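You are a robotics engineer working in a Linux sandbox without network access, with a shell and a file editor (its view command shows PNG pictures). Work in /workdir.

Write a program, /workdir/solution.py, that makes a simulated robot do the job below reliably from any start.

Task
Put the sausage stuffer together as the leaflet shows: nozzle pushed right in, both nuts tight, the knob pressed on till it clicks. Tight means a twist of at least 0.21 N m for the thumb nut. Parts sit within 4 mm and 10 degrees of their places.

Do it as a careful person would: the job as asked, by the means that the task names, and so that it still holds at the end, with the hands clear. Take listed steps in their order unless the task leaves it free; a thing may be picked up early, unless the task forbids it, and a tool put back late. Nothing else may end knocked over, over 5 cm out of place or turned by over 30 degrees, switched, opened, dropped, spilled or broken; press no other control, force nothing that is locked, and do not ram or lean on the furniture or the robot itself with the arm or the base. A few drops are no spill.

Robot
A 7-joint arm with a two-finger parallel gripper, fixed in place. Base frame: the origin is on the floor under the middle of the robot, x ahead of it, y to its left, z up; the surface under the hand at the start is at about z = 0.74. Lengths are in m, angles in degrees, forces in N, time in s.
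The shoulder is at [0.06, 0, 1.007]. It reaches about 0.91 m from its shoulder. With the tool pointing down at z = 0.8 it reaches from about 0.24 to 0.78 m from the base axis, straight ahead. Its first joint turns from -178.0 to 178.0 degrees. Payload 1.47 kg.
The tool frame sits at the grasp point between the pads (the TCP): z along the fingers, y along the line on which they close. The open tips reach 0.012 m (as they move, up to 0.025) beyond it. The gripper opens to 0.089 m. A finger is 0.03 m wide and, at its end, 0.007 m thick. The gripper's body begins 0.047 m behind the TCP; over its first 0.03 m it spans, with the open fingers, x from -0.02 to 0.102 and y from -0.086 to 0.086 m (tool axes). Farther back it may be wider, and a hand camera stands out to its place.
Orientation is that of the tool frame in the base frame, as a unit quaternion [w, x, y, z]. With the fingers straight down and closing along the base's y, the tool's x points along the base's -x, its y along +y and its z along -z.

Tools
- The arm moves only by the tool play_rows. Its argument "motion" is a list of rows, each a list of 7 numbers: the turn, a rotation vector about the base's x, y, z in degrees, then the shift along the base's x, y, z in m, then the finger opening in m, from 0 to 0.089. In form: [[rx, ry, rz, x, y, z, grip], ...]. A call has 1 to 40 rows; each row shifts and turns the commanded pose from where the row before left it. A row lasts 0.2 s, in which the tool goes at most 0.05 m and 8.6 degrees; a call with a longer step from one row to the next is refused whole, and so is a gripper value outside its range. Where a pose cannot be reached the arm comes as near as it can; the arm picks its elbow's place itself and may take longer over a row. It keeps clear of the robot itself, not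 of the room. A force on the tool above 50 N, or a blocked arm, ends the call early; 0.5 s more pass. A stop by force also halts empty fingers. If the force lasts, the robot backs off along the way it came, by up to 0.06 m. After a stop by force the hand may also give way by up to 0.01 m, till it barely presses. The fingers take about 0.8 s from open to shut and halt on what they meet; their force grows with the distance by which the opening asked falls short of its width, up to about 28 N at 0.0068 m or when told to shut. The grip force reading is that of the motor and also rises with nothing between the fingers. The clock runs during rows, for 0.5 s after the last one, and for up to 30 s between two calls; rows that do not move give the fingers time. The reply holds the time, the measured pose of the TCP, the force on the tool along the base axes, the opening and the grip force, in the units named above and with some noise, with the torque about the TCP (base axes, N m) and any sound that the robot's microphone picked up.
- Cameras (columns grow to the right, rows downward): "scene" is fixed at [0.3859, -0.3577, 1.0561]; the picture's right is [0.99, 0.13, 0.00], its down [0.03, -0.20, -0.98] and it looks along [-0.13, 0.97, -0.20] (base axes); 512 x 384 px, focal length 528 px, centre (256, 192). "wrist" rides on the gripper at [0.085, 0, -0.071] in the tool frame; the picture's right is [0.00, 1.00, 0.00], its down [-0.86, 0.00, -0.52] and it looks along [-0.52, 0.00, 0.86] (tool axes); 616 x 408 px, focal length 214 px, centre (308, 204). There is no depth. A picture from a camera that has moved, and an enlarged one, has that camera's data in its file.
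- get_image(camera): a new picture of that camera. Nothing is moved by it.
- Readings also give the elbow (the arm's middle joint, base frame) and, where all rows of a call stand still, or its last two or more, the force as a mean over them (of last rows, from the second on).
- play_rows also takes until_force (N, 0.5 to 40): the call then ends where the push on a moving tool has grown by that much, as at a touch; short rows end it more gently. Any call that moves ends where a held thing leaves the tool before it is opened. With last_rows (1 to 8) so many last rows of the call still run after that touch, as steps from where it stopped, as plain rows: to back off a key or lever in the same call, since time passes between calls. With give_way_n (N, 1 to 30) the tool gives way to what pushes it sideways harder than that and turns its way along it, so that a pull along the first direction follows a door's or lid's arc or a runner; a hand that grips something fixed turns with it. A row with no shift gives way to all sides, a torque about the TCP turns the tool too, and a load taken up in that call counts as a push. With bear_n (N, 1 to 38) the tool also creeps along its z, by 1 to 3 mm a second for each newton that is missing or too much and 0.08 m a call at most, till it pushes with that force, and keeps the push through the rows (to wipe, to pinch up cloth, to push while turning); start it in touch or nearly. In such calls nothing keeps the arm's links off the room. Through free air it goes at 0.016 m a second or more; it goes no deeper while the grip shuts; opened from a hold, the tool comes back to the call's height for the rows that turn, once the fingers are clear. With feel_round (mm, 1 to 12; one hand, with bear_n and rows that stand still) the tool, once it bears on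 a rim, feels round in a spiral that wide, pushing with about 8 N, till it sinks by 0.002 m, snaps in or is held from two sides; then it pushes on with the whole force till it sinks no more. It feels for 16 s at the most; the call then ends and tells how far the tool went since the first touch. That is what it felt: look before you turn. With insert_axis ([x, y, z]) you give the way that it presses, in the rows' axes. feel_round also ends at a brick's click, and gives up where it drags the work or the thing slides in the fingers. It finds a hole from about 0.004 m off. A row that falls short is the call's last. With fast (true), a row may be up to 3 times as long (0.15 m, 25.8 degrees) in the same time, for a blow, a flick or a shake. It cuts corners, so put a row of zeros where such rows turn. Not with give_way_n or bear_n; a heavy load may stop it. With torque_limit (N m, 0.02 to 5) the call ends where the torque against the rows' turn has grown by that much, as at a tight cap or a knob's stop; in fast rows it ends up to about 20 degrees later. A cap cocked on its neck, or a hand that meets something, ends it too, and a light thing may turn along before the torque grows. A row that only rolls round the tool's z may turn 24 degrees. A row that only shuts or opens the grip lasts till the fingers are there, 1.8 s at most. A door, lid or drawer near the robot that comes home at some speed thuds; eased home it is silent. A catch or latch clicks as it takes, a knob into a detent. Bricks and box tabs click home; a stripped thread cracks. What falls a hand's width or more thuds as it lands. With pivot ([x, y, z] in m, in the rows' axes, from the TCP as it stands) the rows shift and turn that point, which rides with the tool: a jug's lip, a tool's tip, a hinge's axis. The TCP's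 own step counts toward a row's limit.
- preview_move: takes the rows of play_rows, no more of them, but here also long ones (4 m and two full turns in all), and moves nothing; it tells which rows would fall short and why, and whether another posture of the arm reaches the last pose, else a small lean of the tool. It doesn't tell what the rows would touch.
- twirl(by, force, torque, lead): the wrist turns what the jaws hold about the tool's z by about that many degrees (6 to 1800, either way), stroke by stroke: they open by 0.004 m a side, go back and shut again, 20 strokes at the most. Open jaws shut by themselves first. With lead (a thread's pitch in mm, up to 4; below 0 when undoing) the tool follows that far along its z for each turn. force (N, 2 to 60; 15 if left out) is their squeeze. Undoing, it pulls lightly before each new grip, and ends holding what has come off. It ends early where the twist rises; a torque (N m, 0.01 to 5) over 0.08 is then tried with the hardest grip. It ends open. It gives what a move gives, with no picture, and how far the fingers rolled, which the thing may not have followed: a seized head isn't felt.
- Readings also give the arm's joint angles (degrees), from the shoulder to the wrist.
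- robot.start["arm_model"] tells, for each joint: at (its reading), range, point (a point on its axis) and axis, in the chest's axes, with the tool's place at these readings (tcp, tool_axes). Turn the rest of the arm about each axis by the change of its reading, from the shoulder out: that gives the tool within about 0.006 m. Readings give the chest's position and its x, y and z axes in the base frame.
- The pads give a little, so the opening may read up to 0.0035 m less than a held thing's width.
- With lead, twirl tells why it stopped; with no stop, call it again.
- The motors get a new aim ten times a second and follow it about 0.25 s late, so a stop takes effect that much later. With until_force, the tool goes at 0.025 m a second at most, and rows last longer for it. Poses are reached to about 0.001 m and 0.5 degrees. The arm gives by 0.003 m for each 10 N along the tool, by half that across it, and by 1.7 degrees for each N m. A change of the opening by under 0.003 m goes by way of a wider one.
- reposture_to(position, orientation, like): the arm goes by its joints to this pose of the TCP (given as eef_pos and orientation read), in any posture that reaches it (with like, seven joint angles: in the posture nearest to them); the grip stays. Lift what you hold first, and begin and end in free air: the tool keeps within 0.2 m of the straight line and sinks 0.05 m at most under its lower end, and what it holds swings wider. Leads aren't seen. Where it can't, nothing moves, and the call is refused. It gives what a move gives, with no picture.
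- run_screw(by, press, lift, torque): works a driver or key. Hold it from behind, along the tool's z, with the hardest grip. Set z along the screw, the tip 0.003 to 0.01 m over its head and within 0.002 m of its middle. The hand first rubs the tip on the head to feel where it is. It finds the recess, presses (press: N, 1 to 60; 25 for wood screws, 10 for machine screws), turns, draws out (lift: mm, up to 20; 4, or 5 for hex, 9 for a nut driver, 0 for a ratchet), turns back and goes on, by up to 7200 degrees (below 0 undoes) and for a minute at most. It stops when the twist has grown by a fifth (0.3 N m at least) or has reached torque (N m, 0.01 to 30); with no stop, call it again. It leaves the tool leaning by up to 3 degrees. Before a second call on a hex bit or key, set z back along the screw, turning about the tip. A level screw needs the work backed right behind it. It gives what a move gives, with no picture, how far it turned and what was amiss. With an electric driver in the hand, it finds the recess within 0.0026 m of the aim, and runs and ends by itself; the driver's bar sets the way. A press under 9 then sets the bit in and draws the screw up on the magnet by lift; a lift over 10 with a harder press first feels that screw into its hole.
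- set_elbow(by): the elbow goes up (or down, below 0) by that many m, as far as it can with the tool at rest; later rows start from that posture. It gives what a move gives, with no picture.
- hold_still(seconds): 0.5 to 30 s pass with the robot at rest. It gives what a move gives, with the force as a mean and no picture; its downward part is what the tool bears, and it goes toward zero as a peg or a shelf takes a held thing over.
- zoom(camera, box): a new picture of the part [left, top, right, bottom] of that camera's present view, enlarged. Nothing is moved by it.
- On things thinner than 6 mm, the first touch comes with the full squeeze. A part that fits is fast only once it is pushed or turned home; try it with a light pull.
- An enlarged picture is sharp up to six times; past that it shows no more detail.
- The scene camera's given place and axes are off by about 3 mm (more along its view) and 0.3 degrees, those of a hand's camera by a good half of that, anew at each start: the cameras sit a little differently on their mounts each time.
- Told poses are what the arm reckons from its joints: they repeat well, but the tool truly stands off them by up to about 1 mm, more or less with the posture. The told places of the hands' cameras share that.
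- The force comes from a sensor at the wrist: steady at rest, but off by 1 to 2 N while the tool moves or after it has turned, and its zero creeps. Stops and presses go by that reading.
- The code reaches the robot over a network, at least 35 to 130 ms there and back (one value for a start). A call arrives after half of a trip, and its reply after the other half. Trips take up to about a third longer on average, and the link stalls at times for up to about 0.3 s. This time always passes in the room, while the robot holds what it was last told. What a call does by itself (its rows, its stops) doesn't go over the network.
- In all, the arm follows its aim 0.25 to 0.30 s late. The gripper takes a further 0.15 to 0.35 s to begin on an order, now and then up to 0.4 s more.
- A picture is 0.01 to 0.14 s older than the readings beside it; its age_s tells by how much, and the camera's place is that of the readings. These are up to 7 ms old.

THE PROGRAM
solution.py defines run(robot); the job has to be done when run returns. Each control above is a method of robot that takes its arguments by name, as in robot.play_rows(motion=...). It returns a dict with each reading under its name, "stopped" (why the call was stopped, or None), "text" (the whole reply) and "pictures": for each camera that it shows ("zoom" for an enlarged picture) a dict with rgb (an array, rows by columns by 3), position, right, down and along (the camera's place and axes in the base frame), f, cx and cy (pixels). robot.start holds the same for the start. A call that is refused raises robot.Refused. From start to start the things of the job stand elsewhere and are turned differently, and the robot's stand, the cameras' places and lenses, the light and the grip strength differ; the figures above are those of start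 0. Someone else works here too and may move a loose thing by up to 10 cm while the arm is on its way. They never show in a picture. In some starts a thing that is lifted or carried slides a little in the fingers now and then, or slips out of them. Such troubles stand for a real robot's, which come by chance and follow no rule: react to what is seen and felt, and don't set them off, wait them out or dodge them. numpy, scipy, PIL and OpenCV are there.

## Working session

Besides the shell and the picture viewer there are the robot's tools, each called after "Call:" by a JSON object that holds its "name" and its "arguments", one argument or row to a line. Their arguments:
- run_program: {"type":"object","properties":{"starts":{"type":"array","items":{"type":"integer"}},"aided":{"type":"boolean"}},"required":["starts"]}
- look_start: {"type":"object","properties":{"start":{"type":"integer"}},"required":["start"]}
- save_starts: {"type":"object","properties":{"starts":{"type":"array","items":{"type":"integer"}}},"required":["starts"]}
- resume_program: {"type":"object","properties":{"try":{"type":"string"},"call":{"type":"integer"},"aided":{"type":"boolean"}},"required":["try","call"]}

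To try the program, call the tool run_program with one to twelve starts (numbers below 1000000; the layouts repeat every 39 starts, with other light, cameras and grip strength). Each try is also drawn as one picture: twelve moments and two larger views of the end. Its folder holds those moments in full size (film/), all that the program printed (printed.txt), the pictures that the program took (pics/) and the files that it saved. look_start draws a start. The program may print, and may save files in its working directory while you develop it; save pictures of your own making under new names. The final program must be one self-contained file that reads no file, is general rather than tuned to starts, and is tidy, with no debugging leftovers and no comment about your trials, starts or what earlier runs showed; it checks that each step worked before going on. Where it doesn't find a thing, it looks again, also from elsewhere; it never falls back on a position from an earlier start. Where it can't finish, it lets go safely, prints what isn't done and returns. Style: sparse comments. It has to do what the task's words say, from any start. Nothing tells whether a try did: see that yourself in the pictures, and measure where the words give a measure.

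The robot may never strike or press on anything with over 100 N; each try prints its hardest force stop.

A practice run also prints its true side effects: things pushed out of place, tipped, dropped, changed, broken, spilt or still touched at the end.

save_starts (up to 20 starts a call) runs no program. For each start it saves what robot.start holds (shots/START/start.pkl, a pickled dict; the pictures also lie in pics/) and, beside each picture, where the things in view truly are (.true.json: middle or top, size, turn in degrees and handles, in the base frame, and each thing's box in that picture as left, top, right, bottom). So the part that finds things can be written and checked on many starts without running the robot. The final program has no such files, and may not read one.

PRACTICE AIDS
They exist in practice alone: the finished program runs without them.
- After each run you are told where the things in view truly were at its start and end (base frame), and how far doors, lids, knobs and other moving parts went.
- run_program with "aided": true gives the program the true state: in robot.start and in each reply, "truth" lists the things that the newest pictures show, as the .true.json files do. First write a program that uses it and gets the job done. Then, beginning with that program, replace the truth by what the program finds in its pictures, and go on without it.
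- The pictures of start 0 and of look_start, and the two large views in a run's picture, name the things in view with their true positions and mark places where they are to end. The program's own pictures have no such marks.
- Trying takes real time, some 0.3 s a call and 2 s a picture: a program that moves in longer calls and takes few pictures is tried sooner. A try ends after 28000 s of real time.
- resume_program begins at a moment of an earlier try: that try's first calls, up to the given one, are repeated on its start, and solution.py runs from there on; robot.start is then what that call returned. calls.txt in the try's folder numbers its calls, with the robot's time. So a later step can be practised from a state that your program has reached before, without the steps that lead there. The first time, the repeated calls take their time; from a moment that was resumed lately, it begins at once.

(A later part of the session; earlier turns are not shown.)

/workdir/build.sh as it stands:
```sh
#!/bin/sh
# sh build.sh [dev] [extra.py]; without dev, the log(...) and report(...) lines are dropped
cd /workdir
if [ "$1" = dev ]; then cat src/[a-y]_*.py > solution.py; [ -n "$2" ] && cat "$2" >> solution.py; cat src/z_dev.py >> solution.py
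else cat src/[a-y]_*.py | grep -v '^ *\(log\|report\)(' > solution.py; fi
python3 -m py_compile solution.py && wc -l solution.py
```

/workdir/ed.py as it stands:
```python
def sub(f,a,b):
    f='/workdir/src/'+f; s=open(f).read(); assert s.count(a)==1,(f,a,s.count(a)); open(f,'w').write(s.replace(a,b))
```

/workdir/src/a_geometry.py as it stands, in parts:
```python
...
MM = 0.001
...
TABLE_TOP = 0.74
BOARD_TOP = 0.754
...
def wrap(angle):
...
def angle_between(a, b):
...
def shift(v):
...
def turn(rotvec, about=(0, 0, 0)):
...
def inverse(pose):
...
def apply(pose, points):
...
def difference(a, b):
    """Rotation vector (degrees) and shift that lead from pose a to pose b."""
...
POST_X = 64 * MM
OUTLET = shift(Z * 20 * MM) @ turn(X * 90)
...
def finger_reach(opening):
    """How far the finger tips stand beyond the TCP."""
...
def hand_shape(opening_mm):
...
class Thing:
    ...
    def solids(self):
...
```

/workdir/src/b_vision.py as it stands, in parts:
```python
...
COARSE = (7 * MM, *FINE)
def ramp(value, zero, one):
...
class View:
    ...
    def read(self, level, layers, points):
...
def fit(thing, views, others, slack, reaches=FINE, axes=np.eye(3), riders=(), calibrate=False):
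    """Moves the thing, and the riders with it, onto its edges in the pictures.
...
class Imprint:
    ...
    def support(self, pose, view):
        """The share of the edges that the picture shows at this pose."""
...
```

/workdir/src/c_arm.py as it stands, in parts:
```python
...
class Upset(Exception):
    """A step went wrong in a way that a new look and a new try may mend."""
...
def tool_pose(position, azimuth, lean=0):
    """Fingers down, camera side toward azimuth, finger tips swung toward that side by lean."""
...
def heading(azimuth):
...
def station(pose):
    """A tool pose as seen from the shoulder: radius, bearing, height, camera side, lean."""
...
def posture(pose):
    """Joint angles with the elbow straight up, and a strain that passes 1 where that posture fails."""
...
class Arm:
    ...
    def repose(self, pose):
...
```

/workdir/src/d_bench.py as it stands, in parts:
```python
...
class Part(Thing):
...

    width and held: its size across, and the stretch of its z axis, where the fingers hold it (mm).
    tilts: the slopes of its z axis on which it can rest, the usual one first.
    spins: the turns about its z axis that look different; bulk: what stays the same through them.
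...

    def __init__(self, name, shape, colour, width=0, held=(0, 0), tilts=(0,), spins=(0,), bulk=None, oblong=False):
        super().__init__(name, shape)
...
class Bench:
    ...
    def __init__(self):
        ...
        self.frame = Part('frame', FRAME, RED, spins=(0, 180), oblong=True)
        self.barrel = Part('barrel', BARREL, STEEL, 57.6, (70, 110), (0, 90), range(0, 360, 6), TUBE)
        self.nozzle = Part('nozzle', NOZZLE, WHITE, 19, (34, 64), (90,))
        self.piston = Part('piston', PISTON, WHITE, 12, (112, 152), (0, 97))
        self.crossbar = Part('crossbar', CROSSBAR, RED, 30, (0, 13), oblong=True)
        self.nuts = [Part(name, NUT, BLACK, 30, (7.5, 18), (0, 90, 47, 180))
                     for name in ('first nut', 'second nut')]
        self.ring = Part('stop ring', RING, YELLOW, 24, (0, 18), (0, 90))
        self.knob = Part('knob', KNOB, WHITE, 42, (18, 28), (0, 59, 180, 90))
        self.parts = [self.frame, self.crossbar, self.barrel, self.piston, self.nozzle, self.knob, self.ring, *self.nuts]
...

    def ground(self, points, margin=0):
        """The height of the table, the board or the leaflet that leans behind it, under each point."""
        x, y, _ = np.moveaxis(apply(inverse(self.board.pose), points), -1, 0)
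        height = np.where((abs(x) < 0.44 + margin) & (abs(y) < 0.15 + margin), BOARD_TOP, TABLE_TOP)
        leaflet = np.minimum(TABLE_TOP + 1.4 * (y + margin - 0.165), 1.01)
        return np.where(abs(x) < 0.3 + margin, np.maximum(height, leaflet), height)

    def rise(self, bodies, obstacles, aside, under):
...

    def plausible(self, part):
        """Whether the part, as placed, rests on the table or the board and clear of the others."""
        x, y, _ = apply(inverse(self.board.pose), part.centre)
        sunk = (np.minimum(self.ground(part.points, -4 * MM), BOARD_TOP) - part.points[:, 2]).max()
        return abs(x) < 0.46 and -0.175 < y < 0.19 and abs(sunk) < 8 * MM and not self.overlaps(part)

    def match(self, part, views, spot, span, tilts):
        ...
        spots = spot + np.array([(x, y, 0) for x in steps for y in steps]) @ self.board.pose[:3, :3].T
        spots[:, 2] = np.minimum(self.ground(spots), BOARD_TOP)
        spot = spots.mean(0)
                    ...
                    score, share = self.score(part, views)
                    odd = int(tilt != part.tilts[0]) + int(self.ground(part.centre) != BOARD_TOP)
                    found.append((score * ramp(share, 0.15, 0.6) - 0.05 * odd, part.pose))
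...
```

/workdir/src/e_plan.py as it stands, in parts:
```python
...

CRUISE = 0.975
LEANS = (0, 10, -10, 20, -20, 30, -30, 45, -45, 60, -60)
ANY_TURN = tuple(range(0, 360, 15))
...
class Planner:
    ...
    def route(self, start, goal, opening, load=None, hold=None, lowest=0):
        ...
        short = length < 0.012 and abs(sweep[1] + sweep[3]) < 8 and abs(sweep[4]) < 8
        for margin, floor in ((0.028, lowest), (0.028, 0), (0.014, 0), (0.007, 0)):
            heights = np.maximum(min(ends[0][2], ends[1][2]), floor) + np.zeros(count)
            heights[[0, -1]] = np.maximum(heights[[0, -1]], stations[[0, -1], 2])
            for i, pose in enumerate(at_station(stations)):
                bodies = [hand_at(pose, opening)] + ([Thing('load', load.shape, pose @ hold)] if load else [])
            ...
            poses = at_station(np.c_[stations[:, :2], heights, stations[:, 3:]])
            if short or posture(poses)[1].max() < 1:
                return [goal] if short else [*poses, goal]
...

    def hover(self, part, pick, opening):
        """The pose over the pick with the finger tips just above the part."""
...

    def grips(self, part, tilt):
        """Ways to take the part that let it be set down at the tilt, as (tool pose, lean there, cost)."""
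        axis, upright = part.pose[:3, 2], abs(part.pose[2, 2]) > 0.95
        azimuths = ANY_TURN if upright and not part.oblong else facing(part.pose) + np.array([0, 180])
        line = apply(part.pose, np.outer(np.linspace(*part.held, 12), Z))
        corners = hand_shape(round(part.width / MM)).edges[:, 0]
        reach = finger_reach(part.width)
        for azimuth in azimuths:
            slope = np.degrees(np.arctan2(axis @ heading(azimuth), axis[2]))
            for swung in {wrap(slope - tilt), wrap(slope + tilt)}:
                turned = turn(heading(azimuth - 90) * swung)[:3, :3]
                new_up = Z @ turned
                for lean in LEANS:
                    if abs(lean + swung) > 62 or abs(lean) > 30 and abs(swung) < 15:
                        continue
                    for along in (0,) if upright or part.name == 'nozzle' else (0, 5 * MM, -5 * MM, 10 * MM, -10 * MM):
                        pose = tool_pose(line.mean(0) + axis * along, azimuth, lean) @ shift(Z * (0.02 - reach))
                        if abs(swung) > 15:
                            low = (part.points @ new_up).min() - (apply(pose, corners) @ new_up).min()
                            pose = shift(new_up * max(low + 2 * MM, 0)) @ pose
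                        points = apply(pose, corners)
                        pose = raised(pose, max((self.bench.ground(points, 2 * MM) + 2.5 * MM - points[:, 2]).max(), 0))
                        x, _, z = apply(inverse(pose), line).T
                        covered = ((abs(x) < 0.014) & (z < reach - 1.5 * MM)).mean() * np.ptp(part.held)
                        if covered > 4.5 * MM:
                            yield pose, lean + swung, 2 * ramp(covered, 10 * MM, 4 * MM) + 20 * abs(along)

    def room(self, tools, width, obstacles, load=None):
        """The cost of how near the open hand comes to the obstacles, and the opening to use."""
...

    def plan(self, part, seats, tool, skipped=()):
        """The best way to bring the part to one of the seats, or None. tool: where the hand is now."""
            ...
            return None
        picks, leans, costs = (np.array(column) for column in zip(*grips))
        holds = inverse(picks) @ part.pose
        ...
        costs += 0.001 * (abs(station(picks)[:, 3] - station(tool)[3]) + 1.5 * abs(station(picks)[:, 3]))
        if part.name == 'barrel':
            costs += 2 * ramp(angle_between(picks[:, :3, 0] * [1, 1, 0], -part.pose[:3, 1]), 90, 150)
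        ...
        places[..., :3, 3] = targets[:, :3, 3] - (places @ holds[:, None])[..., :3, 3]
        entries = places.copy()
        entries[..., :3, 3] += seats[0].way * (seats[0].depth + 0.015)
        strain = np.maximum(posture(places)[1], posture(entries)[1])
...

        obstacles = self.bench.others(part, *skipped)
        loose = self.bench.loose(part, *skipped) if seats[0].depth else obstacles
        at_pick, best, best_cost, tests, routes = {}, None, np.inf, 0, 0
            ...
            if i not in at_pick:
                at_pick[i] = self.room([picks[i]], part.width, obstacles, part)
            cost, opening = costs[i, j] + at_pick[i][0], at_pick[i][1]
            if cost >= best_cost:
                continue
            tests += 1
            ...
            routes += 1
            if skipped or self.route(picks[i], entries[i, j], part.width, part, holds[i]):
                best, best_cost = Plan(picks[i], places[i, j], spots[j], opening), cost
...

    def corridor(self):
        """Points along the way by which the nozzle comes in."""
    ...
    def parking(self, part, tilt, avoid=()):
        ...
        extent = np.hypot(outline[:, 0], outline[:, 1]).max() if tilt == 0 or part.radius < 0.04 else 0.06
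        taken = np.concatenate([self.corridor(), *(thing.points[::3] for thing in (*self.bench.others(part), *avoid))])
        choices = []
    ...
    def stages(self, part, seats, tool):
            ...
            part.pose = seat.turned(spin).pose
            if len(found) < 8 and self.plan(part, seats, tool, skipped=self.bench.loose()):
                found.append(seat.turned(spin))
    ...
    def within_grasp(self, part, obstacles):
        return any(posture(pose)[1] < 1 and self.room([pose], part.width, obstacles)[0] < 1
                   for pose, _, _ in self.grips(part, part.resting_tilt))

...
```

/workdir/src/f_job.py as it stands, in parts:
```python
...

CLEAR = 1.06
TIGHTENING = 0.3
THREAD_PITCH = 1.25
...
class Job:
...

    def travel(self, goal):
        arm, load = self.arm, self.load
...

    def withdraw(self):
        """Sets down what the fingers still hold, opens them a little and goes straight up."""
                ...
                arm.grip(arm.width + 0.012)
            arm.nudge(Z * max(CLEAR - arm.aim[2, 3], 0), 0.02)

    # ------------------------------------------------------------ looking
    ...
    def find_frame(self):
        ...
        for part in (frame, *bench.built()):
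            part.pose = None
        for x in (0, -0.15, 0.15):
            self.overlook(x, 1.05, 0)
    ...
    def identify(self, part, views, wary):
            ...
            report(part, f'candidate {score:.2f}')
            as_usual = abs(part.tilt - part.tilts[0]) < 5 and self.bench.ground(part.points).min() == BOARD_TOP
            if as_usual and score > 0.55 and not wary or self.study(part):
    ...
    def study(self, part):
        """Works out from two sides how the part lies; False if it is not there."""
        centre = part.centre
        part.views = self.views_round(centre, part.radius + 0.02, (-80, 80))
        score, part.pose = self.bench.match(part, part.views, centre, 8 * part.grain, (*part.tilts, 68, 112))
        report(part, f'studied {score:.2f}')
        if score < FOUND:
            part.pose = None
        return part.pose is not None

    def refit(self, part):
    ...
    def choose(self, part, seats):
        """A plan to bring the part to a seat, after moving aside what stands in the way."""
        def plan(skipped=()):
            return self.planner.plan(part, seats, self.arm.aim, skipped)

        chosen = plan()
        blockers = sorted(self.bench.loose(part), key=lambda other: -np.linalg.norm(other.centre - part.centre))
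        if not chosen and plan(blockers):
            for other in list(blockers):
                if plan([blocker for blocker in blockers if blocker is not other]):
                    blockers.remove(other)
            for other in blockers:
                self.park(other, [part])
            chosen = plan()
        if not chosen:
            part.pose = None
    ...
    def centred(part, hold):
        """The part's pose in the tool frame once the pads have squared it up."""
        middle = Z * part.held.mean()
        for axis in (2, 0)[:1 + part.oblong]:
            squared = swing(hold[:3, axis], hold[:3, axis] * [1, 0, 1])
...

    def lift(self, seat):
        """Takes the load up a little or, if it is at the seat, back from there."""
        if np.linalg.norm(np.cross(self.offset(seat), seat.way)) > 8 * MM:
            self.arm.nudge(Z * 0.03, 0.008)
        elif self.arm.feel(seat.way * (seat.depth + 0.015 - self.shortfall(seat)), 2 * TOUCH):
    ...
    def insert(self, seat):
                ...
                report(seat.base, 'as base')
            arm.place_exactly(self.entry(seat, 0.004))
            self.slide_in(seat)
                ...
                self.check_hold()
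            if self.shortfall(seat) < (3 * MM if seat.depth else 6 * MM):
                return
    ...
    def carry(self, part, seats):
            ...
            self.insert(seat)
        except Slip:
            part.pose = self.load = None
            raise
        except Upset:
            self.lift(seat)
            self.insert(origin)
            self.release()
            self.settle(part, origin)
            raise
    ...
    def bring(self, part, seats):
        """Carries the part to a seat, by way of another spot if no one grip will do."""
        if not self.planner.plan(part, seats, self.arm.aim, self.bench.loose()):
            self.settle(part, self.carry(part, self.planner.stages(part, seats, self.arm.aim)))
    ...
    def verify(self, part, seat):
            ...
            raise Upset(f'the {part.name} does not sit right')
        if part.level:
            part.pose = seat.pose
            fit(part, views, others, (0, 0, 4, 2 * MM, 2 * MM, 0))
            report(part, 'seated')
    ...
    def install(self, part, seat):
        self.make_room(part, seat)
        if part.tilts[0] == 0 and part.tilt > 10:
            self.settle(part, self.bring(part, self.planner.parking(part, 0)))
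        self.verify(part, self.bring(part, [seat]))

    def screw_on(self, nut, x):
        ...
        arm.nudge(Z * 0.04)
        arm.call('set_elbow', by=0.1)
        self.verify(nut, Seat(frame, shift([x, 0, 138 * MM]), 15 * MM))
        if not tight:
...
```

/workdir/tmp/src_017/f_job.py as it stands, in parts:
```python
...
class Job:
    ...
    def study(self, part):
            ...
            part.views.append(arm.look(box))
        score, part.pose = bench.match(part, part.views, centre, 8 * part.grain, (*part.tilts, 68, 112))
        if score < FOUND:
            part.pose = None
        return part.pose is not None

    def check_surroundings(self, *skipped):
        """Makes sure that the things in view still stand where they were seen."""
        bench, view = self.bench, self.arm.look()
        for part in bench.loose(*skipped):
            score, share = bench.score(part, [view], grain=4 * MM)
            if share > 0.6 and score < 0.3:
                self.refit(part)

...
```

```bash
cd /workdir; python3 - <<'EOF'
from ed import sub
f='d_bench.py'
sub(f,'''    width and held: its size across, and the stretch of its z axis, where the fingers hold it (mm).
''','''    width and held: its size across, and the stretches of its z axis, where the fingers may hold it (mm).
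''')
sub(f,'held=(0, 0), tilts','held=(), tilts')
sub(f,"STEEL, 57.6, (70, 110), (0, 90),","STEEL, 57.6, [(70, 110), (45, 85)], (0, 90, 180),")
sub(f,"WHITE, 19, (34, 64), (90,))","WHITE, 19, [(34, 64)], (90, 94))")
sub(f,"WHITE, 12, (112, 152), (0, 97))","WHITE, 12, [(112, 152), (50, 90)], (0, 97))")
sub(f,"RED, 30, (0, 13), oblong","RED, 30, [(0, 13)], oblong")
sub(f,'''BLACK, 30, (7.5, 18), (0, 90, 47, 180))
                     for name in ('first nut', 'second nut')]''','''BLACK, 30, [(7.5, 18)], (0, 90, 47, 180)) for name in ('first nut', 'second nut')]''')
sub(f,"YELLOW, 24, (0, 18), (0, 90))","YELLOW, 24, [(0, 18)], (0, 90))")
sub(f,"WHITE, 42, (18, 28), (0, 59, 180, 90))","WHITE, 42, [(18, 28)], (0, 57, 180, 90))")
sub(f,'''    def ground(self, points, margin=0):
        """The height of the table, the board or the leaflet that leans behind it, under each point."""
        x, y, _ = np.moveaxis(apply(inverse(self.board.pose), points), -1, 0)
        height = np.where((abs(x) < 0.44 + margin) & (abs(y) < 0.15 + margin), BOARD_TOP, TABLE_TOP)
        leaflet = np.minimum(TABLE_TOP + 1.4 * (y + margin - 0.165), 1.01)
        return np.where(abs(x) < 0.3 + margin, np.maximum(height, leaflet), height)
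''','''    def support(self, points, margin=0, base=True):
        """The height of the table, the board or the frame's base under each point."""
        height = np.full(points.shape[:-1], TABLE_TOP)
        for slab, size in ((self.board, (0.44, 0.15)), (self.frame, (0.09, 0.05)))[:1 + base]:
            if slab.pose is not None:
                height += 14 * MM * (abs(apply(inverse(slab.pose), points)[..., :2]) < np.add(size, margin)).all(-1)
        return height

    def ground(self, points, margin=0):
        """Like support, but with the leaflet that leans behind the board."""
        x, y, _ = np.moveaxis(apply(inverse(self.board.pose), points), -1, 0)
        leaflet = np.minimum(TABLE_TOP + 1.4 * (y + margin - 0.165), 1.01) * (abs(x) < 0.3 + margin)
        return np.maximum(self.support(points, margin), leaflet)
''')
sub(f,'''        """Whether the part, as placed, rests on the table or the board and clear of the others."""
        x, y, _ = apply(inverse(self.board.pose), part.centre)
        sunk = (np.minimum(self.ground(part.points, -4 * MM), BOARD_TOP) - part.points[:, 2]).max()
        return abs(x) < 0.46 and''','''        """Whether the part, as placed, rests on something and clear of the others."""
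        x, y, _ = apply(inverse(self.board.pose), part.centre)
        sunk = (self.support(part.points, -4 * MM, part is not self.frame) - part.points[:, 2]).max()
        return abs(x) < 0.5 and''')
sub(f,"spots[:, 2] = np.minimum(self.ground(spots), BOARD_TOP)","spots[:, 2] = self.support(spots, base=part is not self.frame)")
sub(f,"int(self.ground(part.centre) != BOARD_TOP)","int(not self.on_board(part))")
sub(f,'''    def plausible(self''','''    def on_board(self, part):
        return np.allclose(self.support(part.points, base=part is not self.frame), BOARD_TOP)

    def plausible(self''')
sub(f,'''        part.pose = None
        return max(found''','''        part.pose = None
        return max(found''')

f='e_plan.py'
sub(f,'CRUISE = 0.975\n','CRUISE, CLEAR = 0.975, 1.06\n')
sub(f,'''        for margin, floor in ((0.028, lowest),''','''        most_strain = max(1, posture(start)[1] + 0.05)
        for margin, floor in ((0.028, lowest),''')
sub(f,'posture(poses)[1].max() < 1:','posture(poses)[1].max() < most_strain:')
sub(f,'''    def hover(self''','''    def home(self, pose, hang=0):
        """An easy upright pose high over the given one, with room under it for a load that hangs that far."""
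        return self.lookout(pose[:3, 3], CLEAR + hang, np.clip(station(pose)[3], -100, 100))

    def hover(self''')
s=open('/workdir/src/'+f).read()
a=s.index('    def grips(self'); b=s.index('    def room(self')
s=s[:a]+'''    def grips(self, part, tilt):
        """Ways to take the part that let it be set down at the tilt, as (tool pose, lean there, cost)."""
        axis, upright = part.pose[:3, 2], abs(part.pose[2, 2]) > 0.95
        azimuths = ANY_TURN if upright and not part.oblong else facing(part.pose) + np.array([0, 180])
        corners = hand_shape(round(part.width / MM)).edges[:, 0]
        reach = finger_reach(part.width)
        for held, azimuth in product(part.held[:1] if upright else part.held[-1:], azimuths):
            line = apply(part.pose, np.outer(np.linspace(*held, 12), Z))
            slope = np.degrees(np.arctan2(axis @ heading(azimuth), axis[2]))
            for swung, lean in product({wrap(slope - tilt), wrap(slope + tilt)}, LEANS):
                if abs(lean + swung) > 64 or abs(lean) > 45 and abs(swung) < 15:
                    continue
                new_up = Z @ turn(heading(azimuth - 90) * swung)[:3, :3]
                for along in (0,) if upright or part.name == 'nozzle' else (0, 5 * MM, -5 * MM, 10 * MM, -10 * MM):
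                    pose = tool_pose(line.mean(0) + axis * along, azimuth, lean) @ shift(Z * (0.02 - reach))
                    if abs(swung) > 15:
                        low = (part.points @ new_up).min() - (apply(pose, corners) @ new_up).min()
                        pose = shift(new_up * max(low + 2 * MM, 0)) @ pose
                    points = apply(pose, corners)
                    pose = raised(pose, max((self.bench.ground(points, 2 * MM) + 2.5 * MM - points[:, 2]).max(), 0))
                    x, _, z = apply(inverse(pose), line).T
                    covered = ((abs(x) < 0.014) & (z < reach - 1.5 * MM)).mean() * np.ptp(held)
                    if covered > 4.5 * MM:
                        yield pose, lean + swung, 2 * ramp(covered, 10 * MM, 4 * MM) + 20 * abs(along)

'''+s[b:]
open('/workdir/src/'+f,'w').write(s)
sub(f,'''                at_pick[i] = self.room([picks[i]], part.width, obstacles, part)
''','''                at_pick[i] = self.room([picks[i]], part.width, obstacles, part)
                if at_pick[i][1] and not skipped and not self.route(self.home(hovers[i]), hovers[i], at_pick[i][1]):
                    at_pick[i] = np.inf, None
''')

f='f_job.py'
sub(f,'CLEAR = 1.06\n','')
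s=open('/workdir/src/'+f).read()
a=s.index('    def travel(self'); b=s.index('    def withdraw(self')
s=s[:a]+'''    def route(self, start, goal):
        load = self.load
        return self.planner.route(start, goal, load.width if load else self.arm.opening, load, self.hold,
                                  0 if load else CRUISE)

    def home(self, pose):
        return self.planner.home(pose, apply(self.hold, self.load.shape.points)[:, 2].max() if self.load else 0)

    def go(self, goal):
        """Takes the hand toward goal, straight or else high over everything; True if it arrived."""
        arm = self.arm
        legs = [self.route(arm.aim, goal)]
        if None in legs:
            stops = arm.aim, self.home(arm.aim), self.home(goal), goal
            legs = [self.route(*ends) for ends in zip(stops, stops[1:])]
        if None in legs:
            raise Upset('there is no free way')
        arm.follow(sum(legs, []), 0.03 if self.load else 0.045, rest=1)
        return np.linalg.norm(difference(arm.pose, goal)[1]) < 6 * MM

    def travel(self, goal):
        """Goes to goal. If the elbow has wandered to the side, it is first brought back up in free air."""
        arm = self.arm
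        if (self.load or abs(arm.reading['joint angles'][2]) < 75) and self.go(goal):
            return
        home = self.home(arm.aim)
        self.go(home)
        arm.repose(home)
        if not self.go(goal):
            raise Upset('the hand did not arrive')

'''+s[b:]
open('/workdir/src/'+f,'w').write(s)
sub(f,'''            arm.nudge(Z * max(CLEAR - arm.aim[2, 3], 0), 0.02)
''','''            rises = np.arange(0, CLEAR - arm.aim[2, 3], 0.005)
            arm.nudge(Z * max((rise for rise in rises if posture(raised(arm.aim, rise))[1] < 1), default=0), 0.02)
''')
sub(f,"self.bench.ground(part.points).min() == BOARD_TOP","self.bench.on_board(part)")
sub(f,"        arm.call('set_elbow', by=0.1)\n","")
sub(f,'''        middle = Z * part.held.mean()
''','''        middle = Z * np.clip(apply(inverse(hold), Z * 0.01)[2], part.held.min(), part.held.max())
''')
sub(f,'''        score, part.pose = self.bench.match(part, part.views, centre, 8 * part.grain, (*part.tilts, 68, 112))
        report(part, f'studied {score:.2f}')
        if score < FOUND:
            part.pose = None
        return part.pose is not None
''','''        score, part.pose = bench.match(part, part.views, centre, 8 * part.grain, (*part.tilts, 68, 112))
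        if part.pose is not None and part.level:
            flat, flat_score = part.pose, bench.score(part, part.views)[0]
            fit(part, part.views, bench.others(part), ANY_WAY, COARSE)
            gain = bench.score(part, part.views)[0] - flat_score
            log('   free fit', round(gain, 2), round(part.tilt, 1))
            score, part.pose = (score + gain, part.pose) if gain > 0.08 and not part.level else (score, flat)
        report(part, f'studied {score:.2f}')
        if score < FOUND:
            part.pose = None
        return part.pose is not None
''')
sub(f,'''        centre = part.centre
        part.views = self''','''        bench, centre = self.bench, part.centre
        part.views = self''')
sub('d_bench.py','> 0.995','> 0.999')
sub(f,'''        except Slip:
            part.pose = self.load = None
            raise
''','''        except Slip:
            part.pose = self.load = None
            if not seat.depth or not self.over(seat):
                raise
            self.withdraw()
            part.pose = seat.pose
            return seat
''')
sub(f,'''    def lift(self, seat):
        """Takes the load up a little or, if it is at the seat, back from there."""
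        if np.linalg.norm(np.cross(self.offset(seat), seat.way)) > 8 * MM:
''','''    def over(self, seat):
        return np.linalg.norm(np.cross(self.offset(seat), seat.way)) < 8 * MM

    def lift(self, seat):
        """Takes the load up a little or, if it is at the seat, back from there."""
        if not self.over(seat):
''')
sub(f,'''        if part.tilts[0] == 0 and part.tilt > 10:
            self.settle(part, self.bring(part, self.planner.parking(part, 0)))
''','''        for tilt, beyond in ((90, 120), (0, 10)):
            if part.tilts[0] == 0 and part.tilt > beyond:
                self.settle(part, self.bring(part, self.planner.parking(part, tilt)))
''')
sub(f,'''        if part.level:
            part.pose = seat.pose
''','''        if seat.way[2] > 0.9:
            part.pose = seat.pose
''')
EOF
sh build.sh dev
cat > t_rec.py <<'EOF'
# offline: can a dropped part be brought back, from random resting poses?
from t_plan import *
import multiprocessing as mp
def seq(b):
    fr=b.frame
    return [(b.barrel,Seat(fr,shift(Z*.014),.014,(0,))),(b.nozzle,Seat(b.barrel,OUTLET@shift(Z*.0335),.018,(0,))),(b.piston,Seat(b.barrel,shift(Z*.004),.106)),(b.crossbar,Seat(fr,shift(Z*.125),.06,(0,180))),
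      (b.nuts[0],Seat(fr,shift([POST_X,0,.146]),.007)),(b.nuts[1],Seat(fr,shift([-POST_X,0,.146]),.007)),(b.ring,Seat(b.piston,shift(Z*.12),.047)),(b.knob,Seat(b.piston,shift(Z*.157),.01))]
def trial(arg):
    k,tilt,seed=arg; rng=np.random.default_rng(seed)
    b=None
    while b is None or any(p.pose is None for p in b.parts): s=int(rng.integers(26)); b=bench_of(s)
    pl=Planner(b); tool=pl.lookout(b.frame.centre,1.0,0); sq=seq(b)
    for p,seat in sq[:k]: p.pose=seat.pose; p.seat=seat
    p,seat=sq[k]
    while True:
        loc=np.array([rng.uniform(-.25,.25),rng.uniform(-.16,.06),0]); spot=apply(b.frame.pose,loc)
        R=turn(Z*rng.uniform(0,360))@turn(X*tilt)@turn(Z*(rng.choice([70,-70]) if p is b.barrel and tilt==90 else 0))
        P=R@shift(-p.middle); p.pose=shift([*spot[:2],b.support(spot)-apply(P,p.shape.points)[:,2].min()])@P
        pts=p.points
        if np.ptp(b.support(pts))>0: continue
        if min((o.solids[...,:3]@pts.T+o.solids[...,3:]).max(1).min() for o in b.others(p) if o is not b.frame or b.support(spot)<0.76)>0.001 and not (b.support(spot)>0.76 and (b.frame.solids[1:,:,:3]@pts.T+b.frame.solids[1:,:,3:]).max(1).min()<0.001): break
    t0=time.time(); out=''
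    def move(seats):
        nonlocal out
        def one(seats):
            nonlocal out
            plan=pl.plan(p,seats,tool)
            if not plan:
                keep={o:o.pose for o in b.loose(p)}
                for o in keep: o.pose=None
                plan=pl.plan(p,seats,tool); out+='B'
                for o in keep: o.pose=keep[o]
            if not plan: out+=' FAIL'; return False
            p.pose=plan.seat.pose; out+=' %.0f>%.0f'%(station(plan.pick)[4],station(plan.place)[4]); return True
        if not pl.plan(p,seats,tool,b.loose()):
            out+=' S'
            if not one(pl.stages(p,seats,tool)): return False
        return one(seats)
    ok=True
    for t,beyond in ((90,120),(0,10)):
        if ok and p.tilts[0]==0 and p.tilt>beyond: ok=move(pl.parking(p,t))
    ok=ok and move([seat])
    return ok,f'{p.name} {tilt} seed {seed} start {s} r={station(b.frame.pose)[0]:.2f} loc {np.round(loc[:2]*1000)} {out} {time.time()-t0:.0f}s'
if __name__=='__main__':
    n=int(sys.argv[1]); cases=[(0,0),(0,90),(0,180),(1,94),(2,0),(2,97),(3,0),(5,0),(5,47),(5,90),(5,180),(6,0),(6,90),(7,0),(7,57),(7,90),(7,180)]
    if len(sys.argv)>2: cases=eval(sys.argv[2])
    with mp.Pool(os.cpu_count()) as pool:
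        for k,t in cases:
            r=pool.map(trial,[(k,t,1000*k+t*50+i) for i in range(n)])
            print('==',k,t,sum(o for o,_ in r),'/',n,flush=True)
            for o,m in r:
                if not o: print('   ',m)
            print('    e.g.',[m for o,m in r if o][:1])
EOF
nproc; OMP_NUM_THREADS=1 OPENBLAS_NUM_THREADS=1 timeout 550 python3 t_rec.py 8
```

```text
1637 solution.py
2
== 0 0 8 / 8
    e.g. ['barrel 0 seed 0 start 22 r=0.57 loc [157.  41.]  0>-0 0s']
== 0 90 2 / 8
    barrel 90 seed 4500 start 18 r=0.46 loc [-133.  -90.]  SB FAIL 5s
    barrel 90 seed 4501 start 18 r=0.46 loc [  55. -108.]  SB FAIL 6s
    barrel 90 seed 4502 start 18 r=0.46 loc [-175.   60.]  SB FAIL 5s
    barrel 90 seed 4503 start 22 r=0.57 loc [152.  -9.]  SB FAIL 5s
    barrel 90 seed 4504 start 22 r=0.57 loc [-205.  -61.]  SB FAIL 5s
    barrel 90 seed 4507 start 18 r=0.46 loc [178. -40.]  SB FAIL 6s
    e.g. ['barrel 90 seed 4505 start 2 r=0.46 loc [-149.  -66.]  SB 0>-0 -30>60 10>10 8s']
== 0 180 0 / 8
    barrel 180 seed 9000 start 17 r=0.38 loc [-181.  -19.]  SB FAIL 14s
    barrel 180 seed 9001 start 6 r=0.55 loc [-206.  -75.]  SB FAIL 8s
    barrel 180 seed 9002 start 23 r=0.50 loc [-144.  -29.]  SB FAIL 10s
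    barrel 180 seed 9003 start 25 r=0.66 loc [-141.    3.]  SB FAIL 3s
    barrel 180 seed 9004 start 20 r=0.42 loc [-213. -113.]  SB FAIL 11s
    barrel 180 seed 9005 start 16 r=0.44 loc [  -0. -139.]  SB FAIL 14s
    barrel 180 seed 9006 start 9 r=0.50 loc [ -93. -150.]  SB FAIL 13s
    barrel 180 seed 9007 start 22 r=0.57 loc [ 100. -149.]  SB FAIL 13s
    e.g. []
== 1 94 8 / 8
    e.g. ['nozzle 94 seed 5700 start 1 r=0.43 loc [-179.  -79.] B -10>-6 0s']
== 2 0 8 / 8
    e.g. ['piston 0 seed 2000 start 6 r=0.55 loc [  78. -154.]  0>-0 0s']
== 2 97 8 / 8
    e.g. ['piston 97 seed 6850 start 7 r=0.52 loc [-141.  -71.]  45>-52 0>-0 1s']
== 3 0 8 / 8
    e.g. ['crossbar 0 seed 3000 start 20 r=0.42 loc [193.  11.]  0>-0 0s']
== 5 0 7 / 8
    second nut 0 seed 5005 start 21 r=0.42 loc [  16. -103.]  SB FAIL 9s
    e.g. ['second nut 0 seed 5000 start 11 r=0.38 loc [-161.  -49.]  0>-0 0s']
== 5 47 8 / 8
    e.g. ['second nut 47 seed 7350 start 15 r=0.55 loc [216. -97.]  10>-37 0>0 1s']
== 5 90 8 / 8
    e.g. ['second nut 90 seed 9500 start 1 r=0.43 loc [-230.  -67.]  S -0>-0 -30>60 0>-0 12s']
== 5 180 0 / 8
    second nut 180 seed 14000 start 17 r=0.38 loc [-226. -145.]  SB FAIL 1s
    second nut 180 seed 14001 start 16 r=0.44 loc [154. -56.]  SB FAIL 1s
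    second nut 180 seed 14002 start 3 r=0.66 loc [137. -93.]  SB FAIL 1s
    second nut 180 seed 14003 start 21 r=0.42 loc [ 232. -140.]  SB FAIL 1s
    second nut 180 seed 14004 start 23 r=0.50 loc [199. -97.]  SB FAIL 1s
    second nut 180 seed 14005 start 12 r=0.42 loc [125. -60.]  SB FAIL 1s
    second nut 180 seed 14006 start 16 r=0.44 loc [-168.  -92.]  SB FAIL 1s
    second nut 180 seed 14007 start 9 r=0.50 loc [-233.  -32.]  SB FAIL 1s
    e.g. []
== 6 0 6 / 8
    stop ring 0 seed 6003 start 8 r=0.54 loc [ 45. -19.]  SB FAIL 16s
    stop ring 0 seed 6007 start 6 r=0.55 loc [-62. -28.]  SB FAIL 15s
    e.g. ['stop ring 0 seed 6000 start 20 r=0.42 loc [241. -55.]  -0>-0 0s']
== 6 90 0 / 8
    stop ring 90 seed 10500 start 19 r=0.40 loc [130. -97.]  SB FAIL 0s
    stop ring 90 seed 10501 start 4 r=0.61 loc [  75. -111.]  SB FAIL 0s
    stop ring 90 seed 10502 start 1 r=0.43 loc [  15. -125.]  SB FAIL 0s
    stop ring 90 seed 10503 start 20 r=0.42 loc [  51. -150.]  SB FAIL 0s
    stop ring 90 seed 10504 start 9 r=0.50 loc [ -96. -133.]  SB FAIL 0s
    stop ring 90 seed 10505 start 12 r=0.42 loc [-129. -139.]  SB FAIL 0s
    stop ring 90 seed 10506 start 21 r=0.42 loc [-62. -66.]  SB FAIL 0s
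    stop ring 90 seed 10507 start 22 r=0.57 loc [ 216. -124.]  SB FAIL 0s
    e.g. []
== 7 0 8 / 8
    e.g. ['knob 0 seed 7000 start 19 r=0.40 loc [164.  43.]  0>-0 0s']
== 7 57 8 / 8
    e.g. ['knob 57 seed 9850 start 22 r=0.57 loc [-189.   44.]  30>-27 0>0 1s']
== 7 90 7 / 8
    knob 90 seed 11505 start 2 r=0.46 loc [  -2. -157.]  SB FAIL 5s
    e.g. ['knob 90 seed 11500 start 2 r=0.46 loc [ 176. -111.]  -30>60 0>-0 0s']
== 7 180 7 / 8
    knob 180 seed 16003 start 20 r=0.42 loc [-23. -93.]  SB FAIL 8s
    e.g. ['knob 180 seed 16000 start 10 r=0.44 loc [153.  16.]  60>-30 -30>60 0>-0 1s']
```

```bash
cd /workdir; python3 - <<'EOF'
from ed import sub
f='e_plan.py'
sub('d_bench.py',"(0, 90, 180), range","(0, 90), range")
s=open('/workdir/src/'+f).read()
a=s.index('    def grips(self'); b=s.index('    def room(self')
s=s[:a]+'''    def grips(self, part, tilt):
        """Ways to take the part that let it be set down at the tilt.

        Each is a tool pose, the tool's lean at the other end, how far the part will drop there, and a cost.
        """
        axis, upright = part.pose[:3, 2], abs(part.pose[2, 2]) > 0.95
        azimuths = ANY_TURN if upright and not part.oblong else facing(part.pose) + np.array([0, 180])
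        corners = hand_shape(round(part.width / MM)).edges[:, 0]
        reach = finger_reach(part.width)
        for held, azimuth in product(part.held[:1] if upright else part.held, azimuths):
            line = apply(part.pose, np.outer(np.linspace(*held, 12), Z))
            slope = np.degrees(np.arctan2(axis @ heading(azimuth), axis[2]))
            for swung, lean in product({round(wrap(slope - tilt), 3), round(wrap(slope + tilt), 3)}, LEANS):
                righting = abs(swung) > 15
                if abs(lean + swung) > 64 or abs(lean) > 45 and not righting:
                    continue
                new_up = Z @ turn(heading(azimuth - 90) * swung)[:3, :3]
                for along, drop in product((0, 5 * MM, -5 * MM) if righting else (0,), (0, 5 * MM)[:1 + righting]):
                    pose = tool_pose(line.mean(0) + axis * along, azimuth, lean) @ shift(Z * (0.02 - reach))
                    if righting:
                        low = (part.points @ new_up).min() - (apply(pose, corners) @ new_up).min()
                        pose = shift(new_up * max(low + 2 * MM - drop, 0)) @ pose
                    points = apply(pose, corners)
                    pose = raised(pose, max((self.bench.ground(points, 2 * MM) + 2.5 * MM - points[:, 2]).max(), 0))
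                    x, _, z = apply(inverse(pose), line).T
                    covered = ((abs(x) < 0.014) & (z < reach - 1.5 * MM)).mean() * np.ptp(held)
                    off_balance = abs(held.mean() - part.held[-1].mean())
                    if covered > 4.5 * MM:
                        yield (pose, lean + swung, drop,
                               2 * ramp(covered, 10 * MM, 4 * MM) + 20 * (abs(along) + off_balance) + 100 * drop)

'''+s[b:]
open('/workdir/src/'+f,'w').write(s)
sub(f,"picks, leans, costs = (","picks, leans, drops, costs = (")
sub(f,'''        entries = places.copy()
''','''        places[..., 2, 3] += drops[:, None]
        entries = places.copy()
''')
sub(f,"for pose, _, _ in self.grips","for pose, *_ in self.grips")
sub('f_job.py',"(3 * MM if seat.depth else 6 * MM)","(3 * MM if seat.depth else 8 * MM)")
sub('f_job.py',"arm.place_exactly(self.entry(seat, 0.004))","arm.place_exactly(self.entry(seat, 0.004 if seat.depth else 0.01))")
EOF
sh build.sh dev; OMP_NUM_THREADS=1 OPENBLAS_NUM_THREADS=1 timeout 570 python3 t_rec.py 8 "[(0,90),(6,90),(5,180),(5,90),(2,97),(1,94)]"
```

```text
1644 solution.py
== 0 90 6 / 8
    barrel 90 seed 4502 start 18 r=0.46 loc [-175.   60.]  S 0>-0B FAIL 2s
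    barrel 90 seed 4503 start 22 r=0.57 loc [152.  -9.]  S 0>-0B FAIL 3s
    e.g. ['barrel 90 seed 4500 start 18 r=0.46 loc [-133.  -90.]  S -0>0 30>-60 10>10 3s']
== 6 90 6 / 8
    stop ring 90 seed 10502 start 1 r=0.43 loc [  15. -125.]  SB FAIL 1s
    stop ring 90 seed 10506 start 21 r=0.42 loc [-62. -66.]  SB FAIL 2s
    e.g. ['stop ring 90 seed 10500 start 19 r=0.40 loc [130. -97.]  -30>60 0>-0 1s']
== 5 180 7 / 8
    second nut 180 seed 14007 start 9 r=0.50 loc [-233.  -32.]  S 0>0 60>-30 S 0>0B FAIL 12s
    e.g. ['second nut 180 seed 14000 start 17 r=0.38 loc [-226. -145.]  60>-30 S -0>0 -30>60 0>0 5s']
== 5 90 6 / 8
    second nut 90 seed 9500 start 1 r=0.43 loc [-230.  -67.]  SB FAIL 2s
    second nut 90 seed 9505 start 10 r=0.44 loc [  40. -105.]  SB FAIL 3s
    e.g. ['second nut 90 seed 9501 start 16 r=0.44 loc [ 64. -71.]  S 0>-0 -30>60 0>-0 3s']
== 2 97 8 / 8
    e.g. ['piston 97 seed 6850 start 7 r=0.52 loc [-141.  -71.]  45>-52 0>0 1s']
== 1 94 8 / 8
    e.g. ['nozzle 94 seed 5700 start 1 r=0.43 loc [-179.  -79.] B -10>-6 0s']
```

```bash
cd /workdir; cat > t_dbg.py <<'EOF'
import t_rec
from t_rec import *
op=Planner.plan; orr=Planner.route; ost=Planner.stages
depth=[0]
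def plan(self,part,seats,tool,skipped=()):
    if not depth[0]: print('plan',len(seats),'skipped',len(skipped),'grips',len(list(self.grips(part,angle_between(seats[0].pose[:3,2],Z)))) if seats else 0)
    r=op(self,part,seats,tool,skipped)
    if not depth[0]: print('  ->',r and (station(r.pick).round(2),station(r.place).round(2)))
    return r
def route(self,a,b,o,load=None,hold=None,lowest=0):
    r=orr(self,a,b,o,load,hold,lowest)
    if r is None and not depth[0]: print('   no route',load is not None,station(a).round(2),station(b).round(2),posture(a)[1].round(2),posture(b)[1].round(2))
    return r
def stages(self,*a):
    depth[0]+=1; r=ost(self,*a); depth[0]-=1; print('stages',len(r)); return r
Planner.plan,Planner.route,Planner.stages=plan,route,stages
for a in eval(sys.argv[1]): print(trial(a))
EOF
python3 t_dbg.py "[(0,90,4503),(5,90,9500),(5,180,14007)]" 2>&1 | awk '!/no route/ || c++<14' | cut -c1-200
```

```text
plan 6 skipped 8 grips 48
  -> None
stages 8
plan 8 skipped 0 grips 36
  -> (array([ 0.54, 47.81,  0.78, 30.57,  0.  ]), array([ 0.6 , 44.88,  0.81, 60.12, -0.  ]))
plan 6 skipped 0 grips 70
   no route False [ 0.61 46.96  1.06 58.04 -0.  ] [  0.61  46.96   0.88  58.04 -30.  ] 0.35 0.59
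   no route False [   0.61   46.96    1.06 -100.      0.  ] [   0.61   46.96    0.88 -121.96   30.  ] 0.35 0.59
   no route False [ 0.62 47.35  1.06 57.65 -0.  ] [  0.62  47.35   0.88  57.65 -30.  ] 0.41 0.67
   no route False [   0.62   47.35    1.06 -100.      0.  ] [   0.62   47.35    0.88 -122.35   30.  ] 0.41 0.67
   no route False [ 0.61 46.96  1.06 58.04 -0.  ] [  0.61  46.96   0.88  58.04 -30.  ] 0.35 0.59
   no route False [   0.61   46.96    1.06 -100.      0.  ] [   0.61   46.96    0.88 -121.96   30.  ] 0.35 0.59
   no route False [ 0.62 47.35  1.06 57.65 -0.  ] [  0.62  47.35   0.88  57.65 -30.  ] 0.41 0.67
   no route False [   0.62   47.35    1.06 -100.      0.  ] [   0.62   47.35    0.88 -122.35   30.  ] 0.41 0.67
  -> None
plan 6 skipped 0 grips 70
   no route False [ 0.61 46.96  1.06 58.04 -0.  ] [  0.61  46.96   0.88  58.04 -30.  ] 0.35 0.59
   no route False [   0.61   46.96    1.06 -100.      0.  ] [   0.61   46.96    0.88 -121.96   30.  ] 0.35 0.59
   no route False [ 0.62 47.35  1.06 57.65 -0.  ] [  0.62  47.35   0.88  57.65 -30.  ] 0.41 0.67
   no route False [   0.62   47.35    1.06 -100.      0.  ] [   0.62   47.35    0.88 -122.35   30.  ] 0.41 0.67
   no route False [ 0.61 46.96  1.06 58.04 -0.  ] [  0.61  46.96   0.88  58.04 -30.  ] 0.35 0.59
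   no route False [   0.61   46.96    1.06 -100.      0.  ] [   0.61   46.96    0.88 -121.96   30.  ] 0.35 0.59
  -> None
(False, 'barrel 90 seed 4503 start 22 r=0.57 loc [152.  -9.]  S 0>-0B FAIL 3s')
plan 6 skipped 3 grips 12
  -> None
stages 8
plan 8 skipped 0 grips 16
  -> None
plan 8 skipped 0 grips 16
  -> None
(False, 'second nut 90 seed 9500 start 1 r=0.43 loc [-230.  -67.]  SB FAIL 2s')
plan 6 skipped 3 grips 60
  -> None
stages 8
plan 8 skipped 0 grips 24
  -> (array([ 0.58, 83.8 ,  0.78,  6.2 ,  0.  ]), array([  0.46,  82.55,   0.78, -21.35,   0.  ]))
plan 6 skipped 0 grips 72
  -> (array([  0.46,  83.88,   0.78, -83.88,  60.  ]), array([  0.47,  82.09,   0.78, -22.09, -30.  ]))
plan 6 skipped 3 grips 18
  -> None
stages 8
plan 8 skipped 0 grips 17
  -> (array([  0.45,  83.17,   0.78, -23.17,   0.  ]), array([  0.45,  83.53,   0.78, -38.53,   0.  ]))
plan 6 skipped 0 grips 18
  -> None
plan 6 skipped 0 grips 18
  -> None
(False, 'second nut 180 seed 14007 start 9 r=0.50 loc [-233.  -32.]  S 0>0 60>-30 S 0>0B FAIL 13s')
```

```bash
cd /workdir; python3 - <<'EOF'
from ed import sub
f='e_plan.py'
sub(f,"            heights[[0, -1]] = np.maximum(heights[[0, -1]], stations[[0, -1], 2])\n","")
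sub(f,"def plan(self, part, seats, tool, skipped=()):","def plan(self, part, seats, tool):")
sub(f,"self.bench.others(part, *skipped)","self.bench.others(part)")
sub(f,"self.bench.loose(part, *skipped)","self.bench.loose(part)")
sub(f," and not skipped and not self.route"," and not self.route")
sub(f,"if skipped or self.route(","if self.route(")
sub(f,"self.plan(part, seats, tool, skipped=self.bench.loose())","self.feasible(part, seats, tool, self.bench.loose(part))")
sub(f,'''    def corridor(self)''','''    def feasible(self, part, seats, tool, cleared):
        """Whether there would be a plan with the cleared parts out of the way."""
        poses = [other.pose for other in cleared]
        for other in cleared:
            other.pose = None
        plan = self.plan(part, seats, tool)
        for other, pose in zip(cleared, poses):
            other.pose = pose
        return plan is not None

    def corridor(self)''')
sub(f,"""                for along, drop in product((0, 5 * MM, -5 * MM) if righting else (0,), (0, 5 * MM)[:1 + righting]):
""","""                for along, drop in product(alongs, (0, 5 * MM)[:1 + righting]):
""")
sub(f,"""        corners = hand_shape(""","""        alongs = (0,) if upright or part is self.bench.nozzle else np.array([0, 5, -5, 10, -10]) * MM
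        corners = hand_shape(""")
sub(f,"if part.name == 'barrel':","if part is self.bench.barrel:")
f='f_job.py'
sub(f,'''        def plan(skipped=()):
            return self.planner.plan(part, seats, self.arm.aim, skipped)

        chosen = plan()
        blockers = sorted(self.bench.loose(part), key=lambda other: -np.linalg.norm(other.centre - part.centre))
        if not chosen and plan(blockers):
            for other in list(blockers):
                if plan([blocker for blocker in blockers if blocker is not other]):
                    blockers.remove(other)
            for other in blockers:
                self.park(other, [part])
            chosen = plan()
''','''        planner, tool = self.planner, self.arm.aim
        chosen = planner.plan(part, seats, tool)
        blockers = sorted(self.bench.loose(part), key=lambda other: -np.linalg.norm(other.centre - part.centre))
        if not chosen and planner.feasible(part, seats, tool, blockers):
            for other in list(blockers):
                if planner.feasible(part, seats, tool, [blocker for blocker in blockers if blocker is not other]):
                    blockers.remove(other)
            for other in blockers:
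                self.park(other, [part])
            chosen = planner.plan(part, seats, tool)
''')
sub(f,"self.planner.plan(part, seats, self.arm.aim, self.bench.loose())","self.planner.feasible(part, seats, self.arm.aim, self.bench.loose(part))")
EOF
sed -i 's/if not pl.plan(p,seats,tool,b.loose()):/if not pl.feasible(p,seats,tool,b.loose(p)):/' t_rec.py
sed -i 's/plan=pl.plan(p,\[seat\],tool,skipped=b.loose(p)); tag=.BLOCKED ./tag="BLOCKED(%s) "%pl.feasible(p,[seat],tool,b.loose(p))/' t_plan.py
sh build.sh dev; OMP_NUM_THREADS=1 OPENBLAS_NUM_THREADS=1 timeout 570 python3 t_rec.py 12 "[(0,90),(6,90),(5,180),(5,90),(2,97),(7,57)]"
```

```text
1652 solution.py
== 0 90 12 / 12
    e.g. ['barrel 90 seed 4500 start 18 r=0.46 loc [-133.  -90.]  S -0>-0 45>-45 10>10 4s']
== 6 90 10 / 12
    stop ring 90 seed 10502 start 1 r=0.43 loc [  15. -125.]  SB FAIL 4s
    stop ring 90 seed 10508 start 3 r=0.66 loc [ -15. -127.]  SB FAIL 3s
    e.g. ['stop ring 90 seed 10500 start 19 r=0.40 loc [130. -97.]  -30>60 0>-0 1s']
== 5 180 12 / 12
    e.g. ['second nut 180 seed 14000 start 17 r=0.38 loc [-226. -145.]  60>-30 -30>60 0>0 5s']
== 5 90 11 / 12
    second nut 90 seed 9511 start 7 r=0.52 loc [-238. -105.]  SB FAIL 8s
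    e.g. ['second nut 90 seed 9500 start 1 r=0.43 loc [-230.  -67.]  S -0>-0 60>-30 0>-0 7s']
== 2 97 12 / 12
    e.g. ['piston 97 seed 6850 start 7 r=0.52 loc [-141.  -71.]  45>-52 0>0 1s']
== 7 57 11 / 12
    knob 57 seed 9860 start 25 r=0.66 loc [-234.   16.]  SB FAIL 1s
    e.g. ['knob 57 seed 9850 start 22 r=0.57 loc [-189.   44.]  20>-37 0>0 1s']
```

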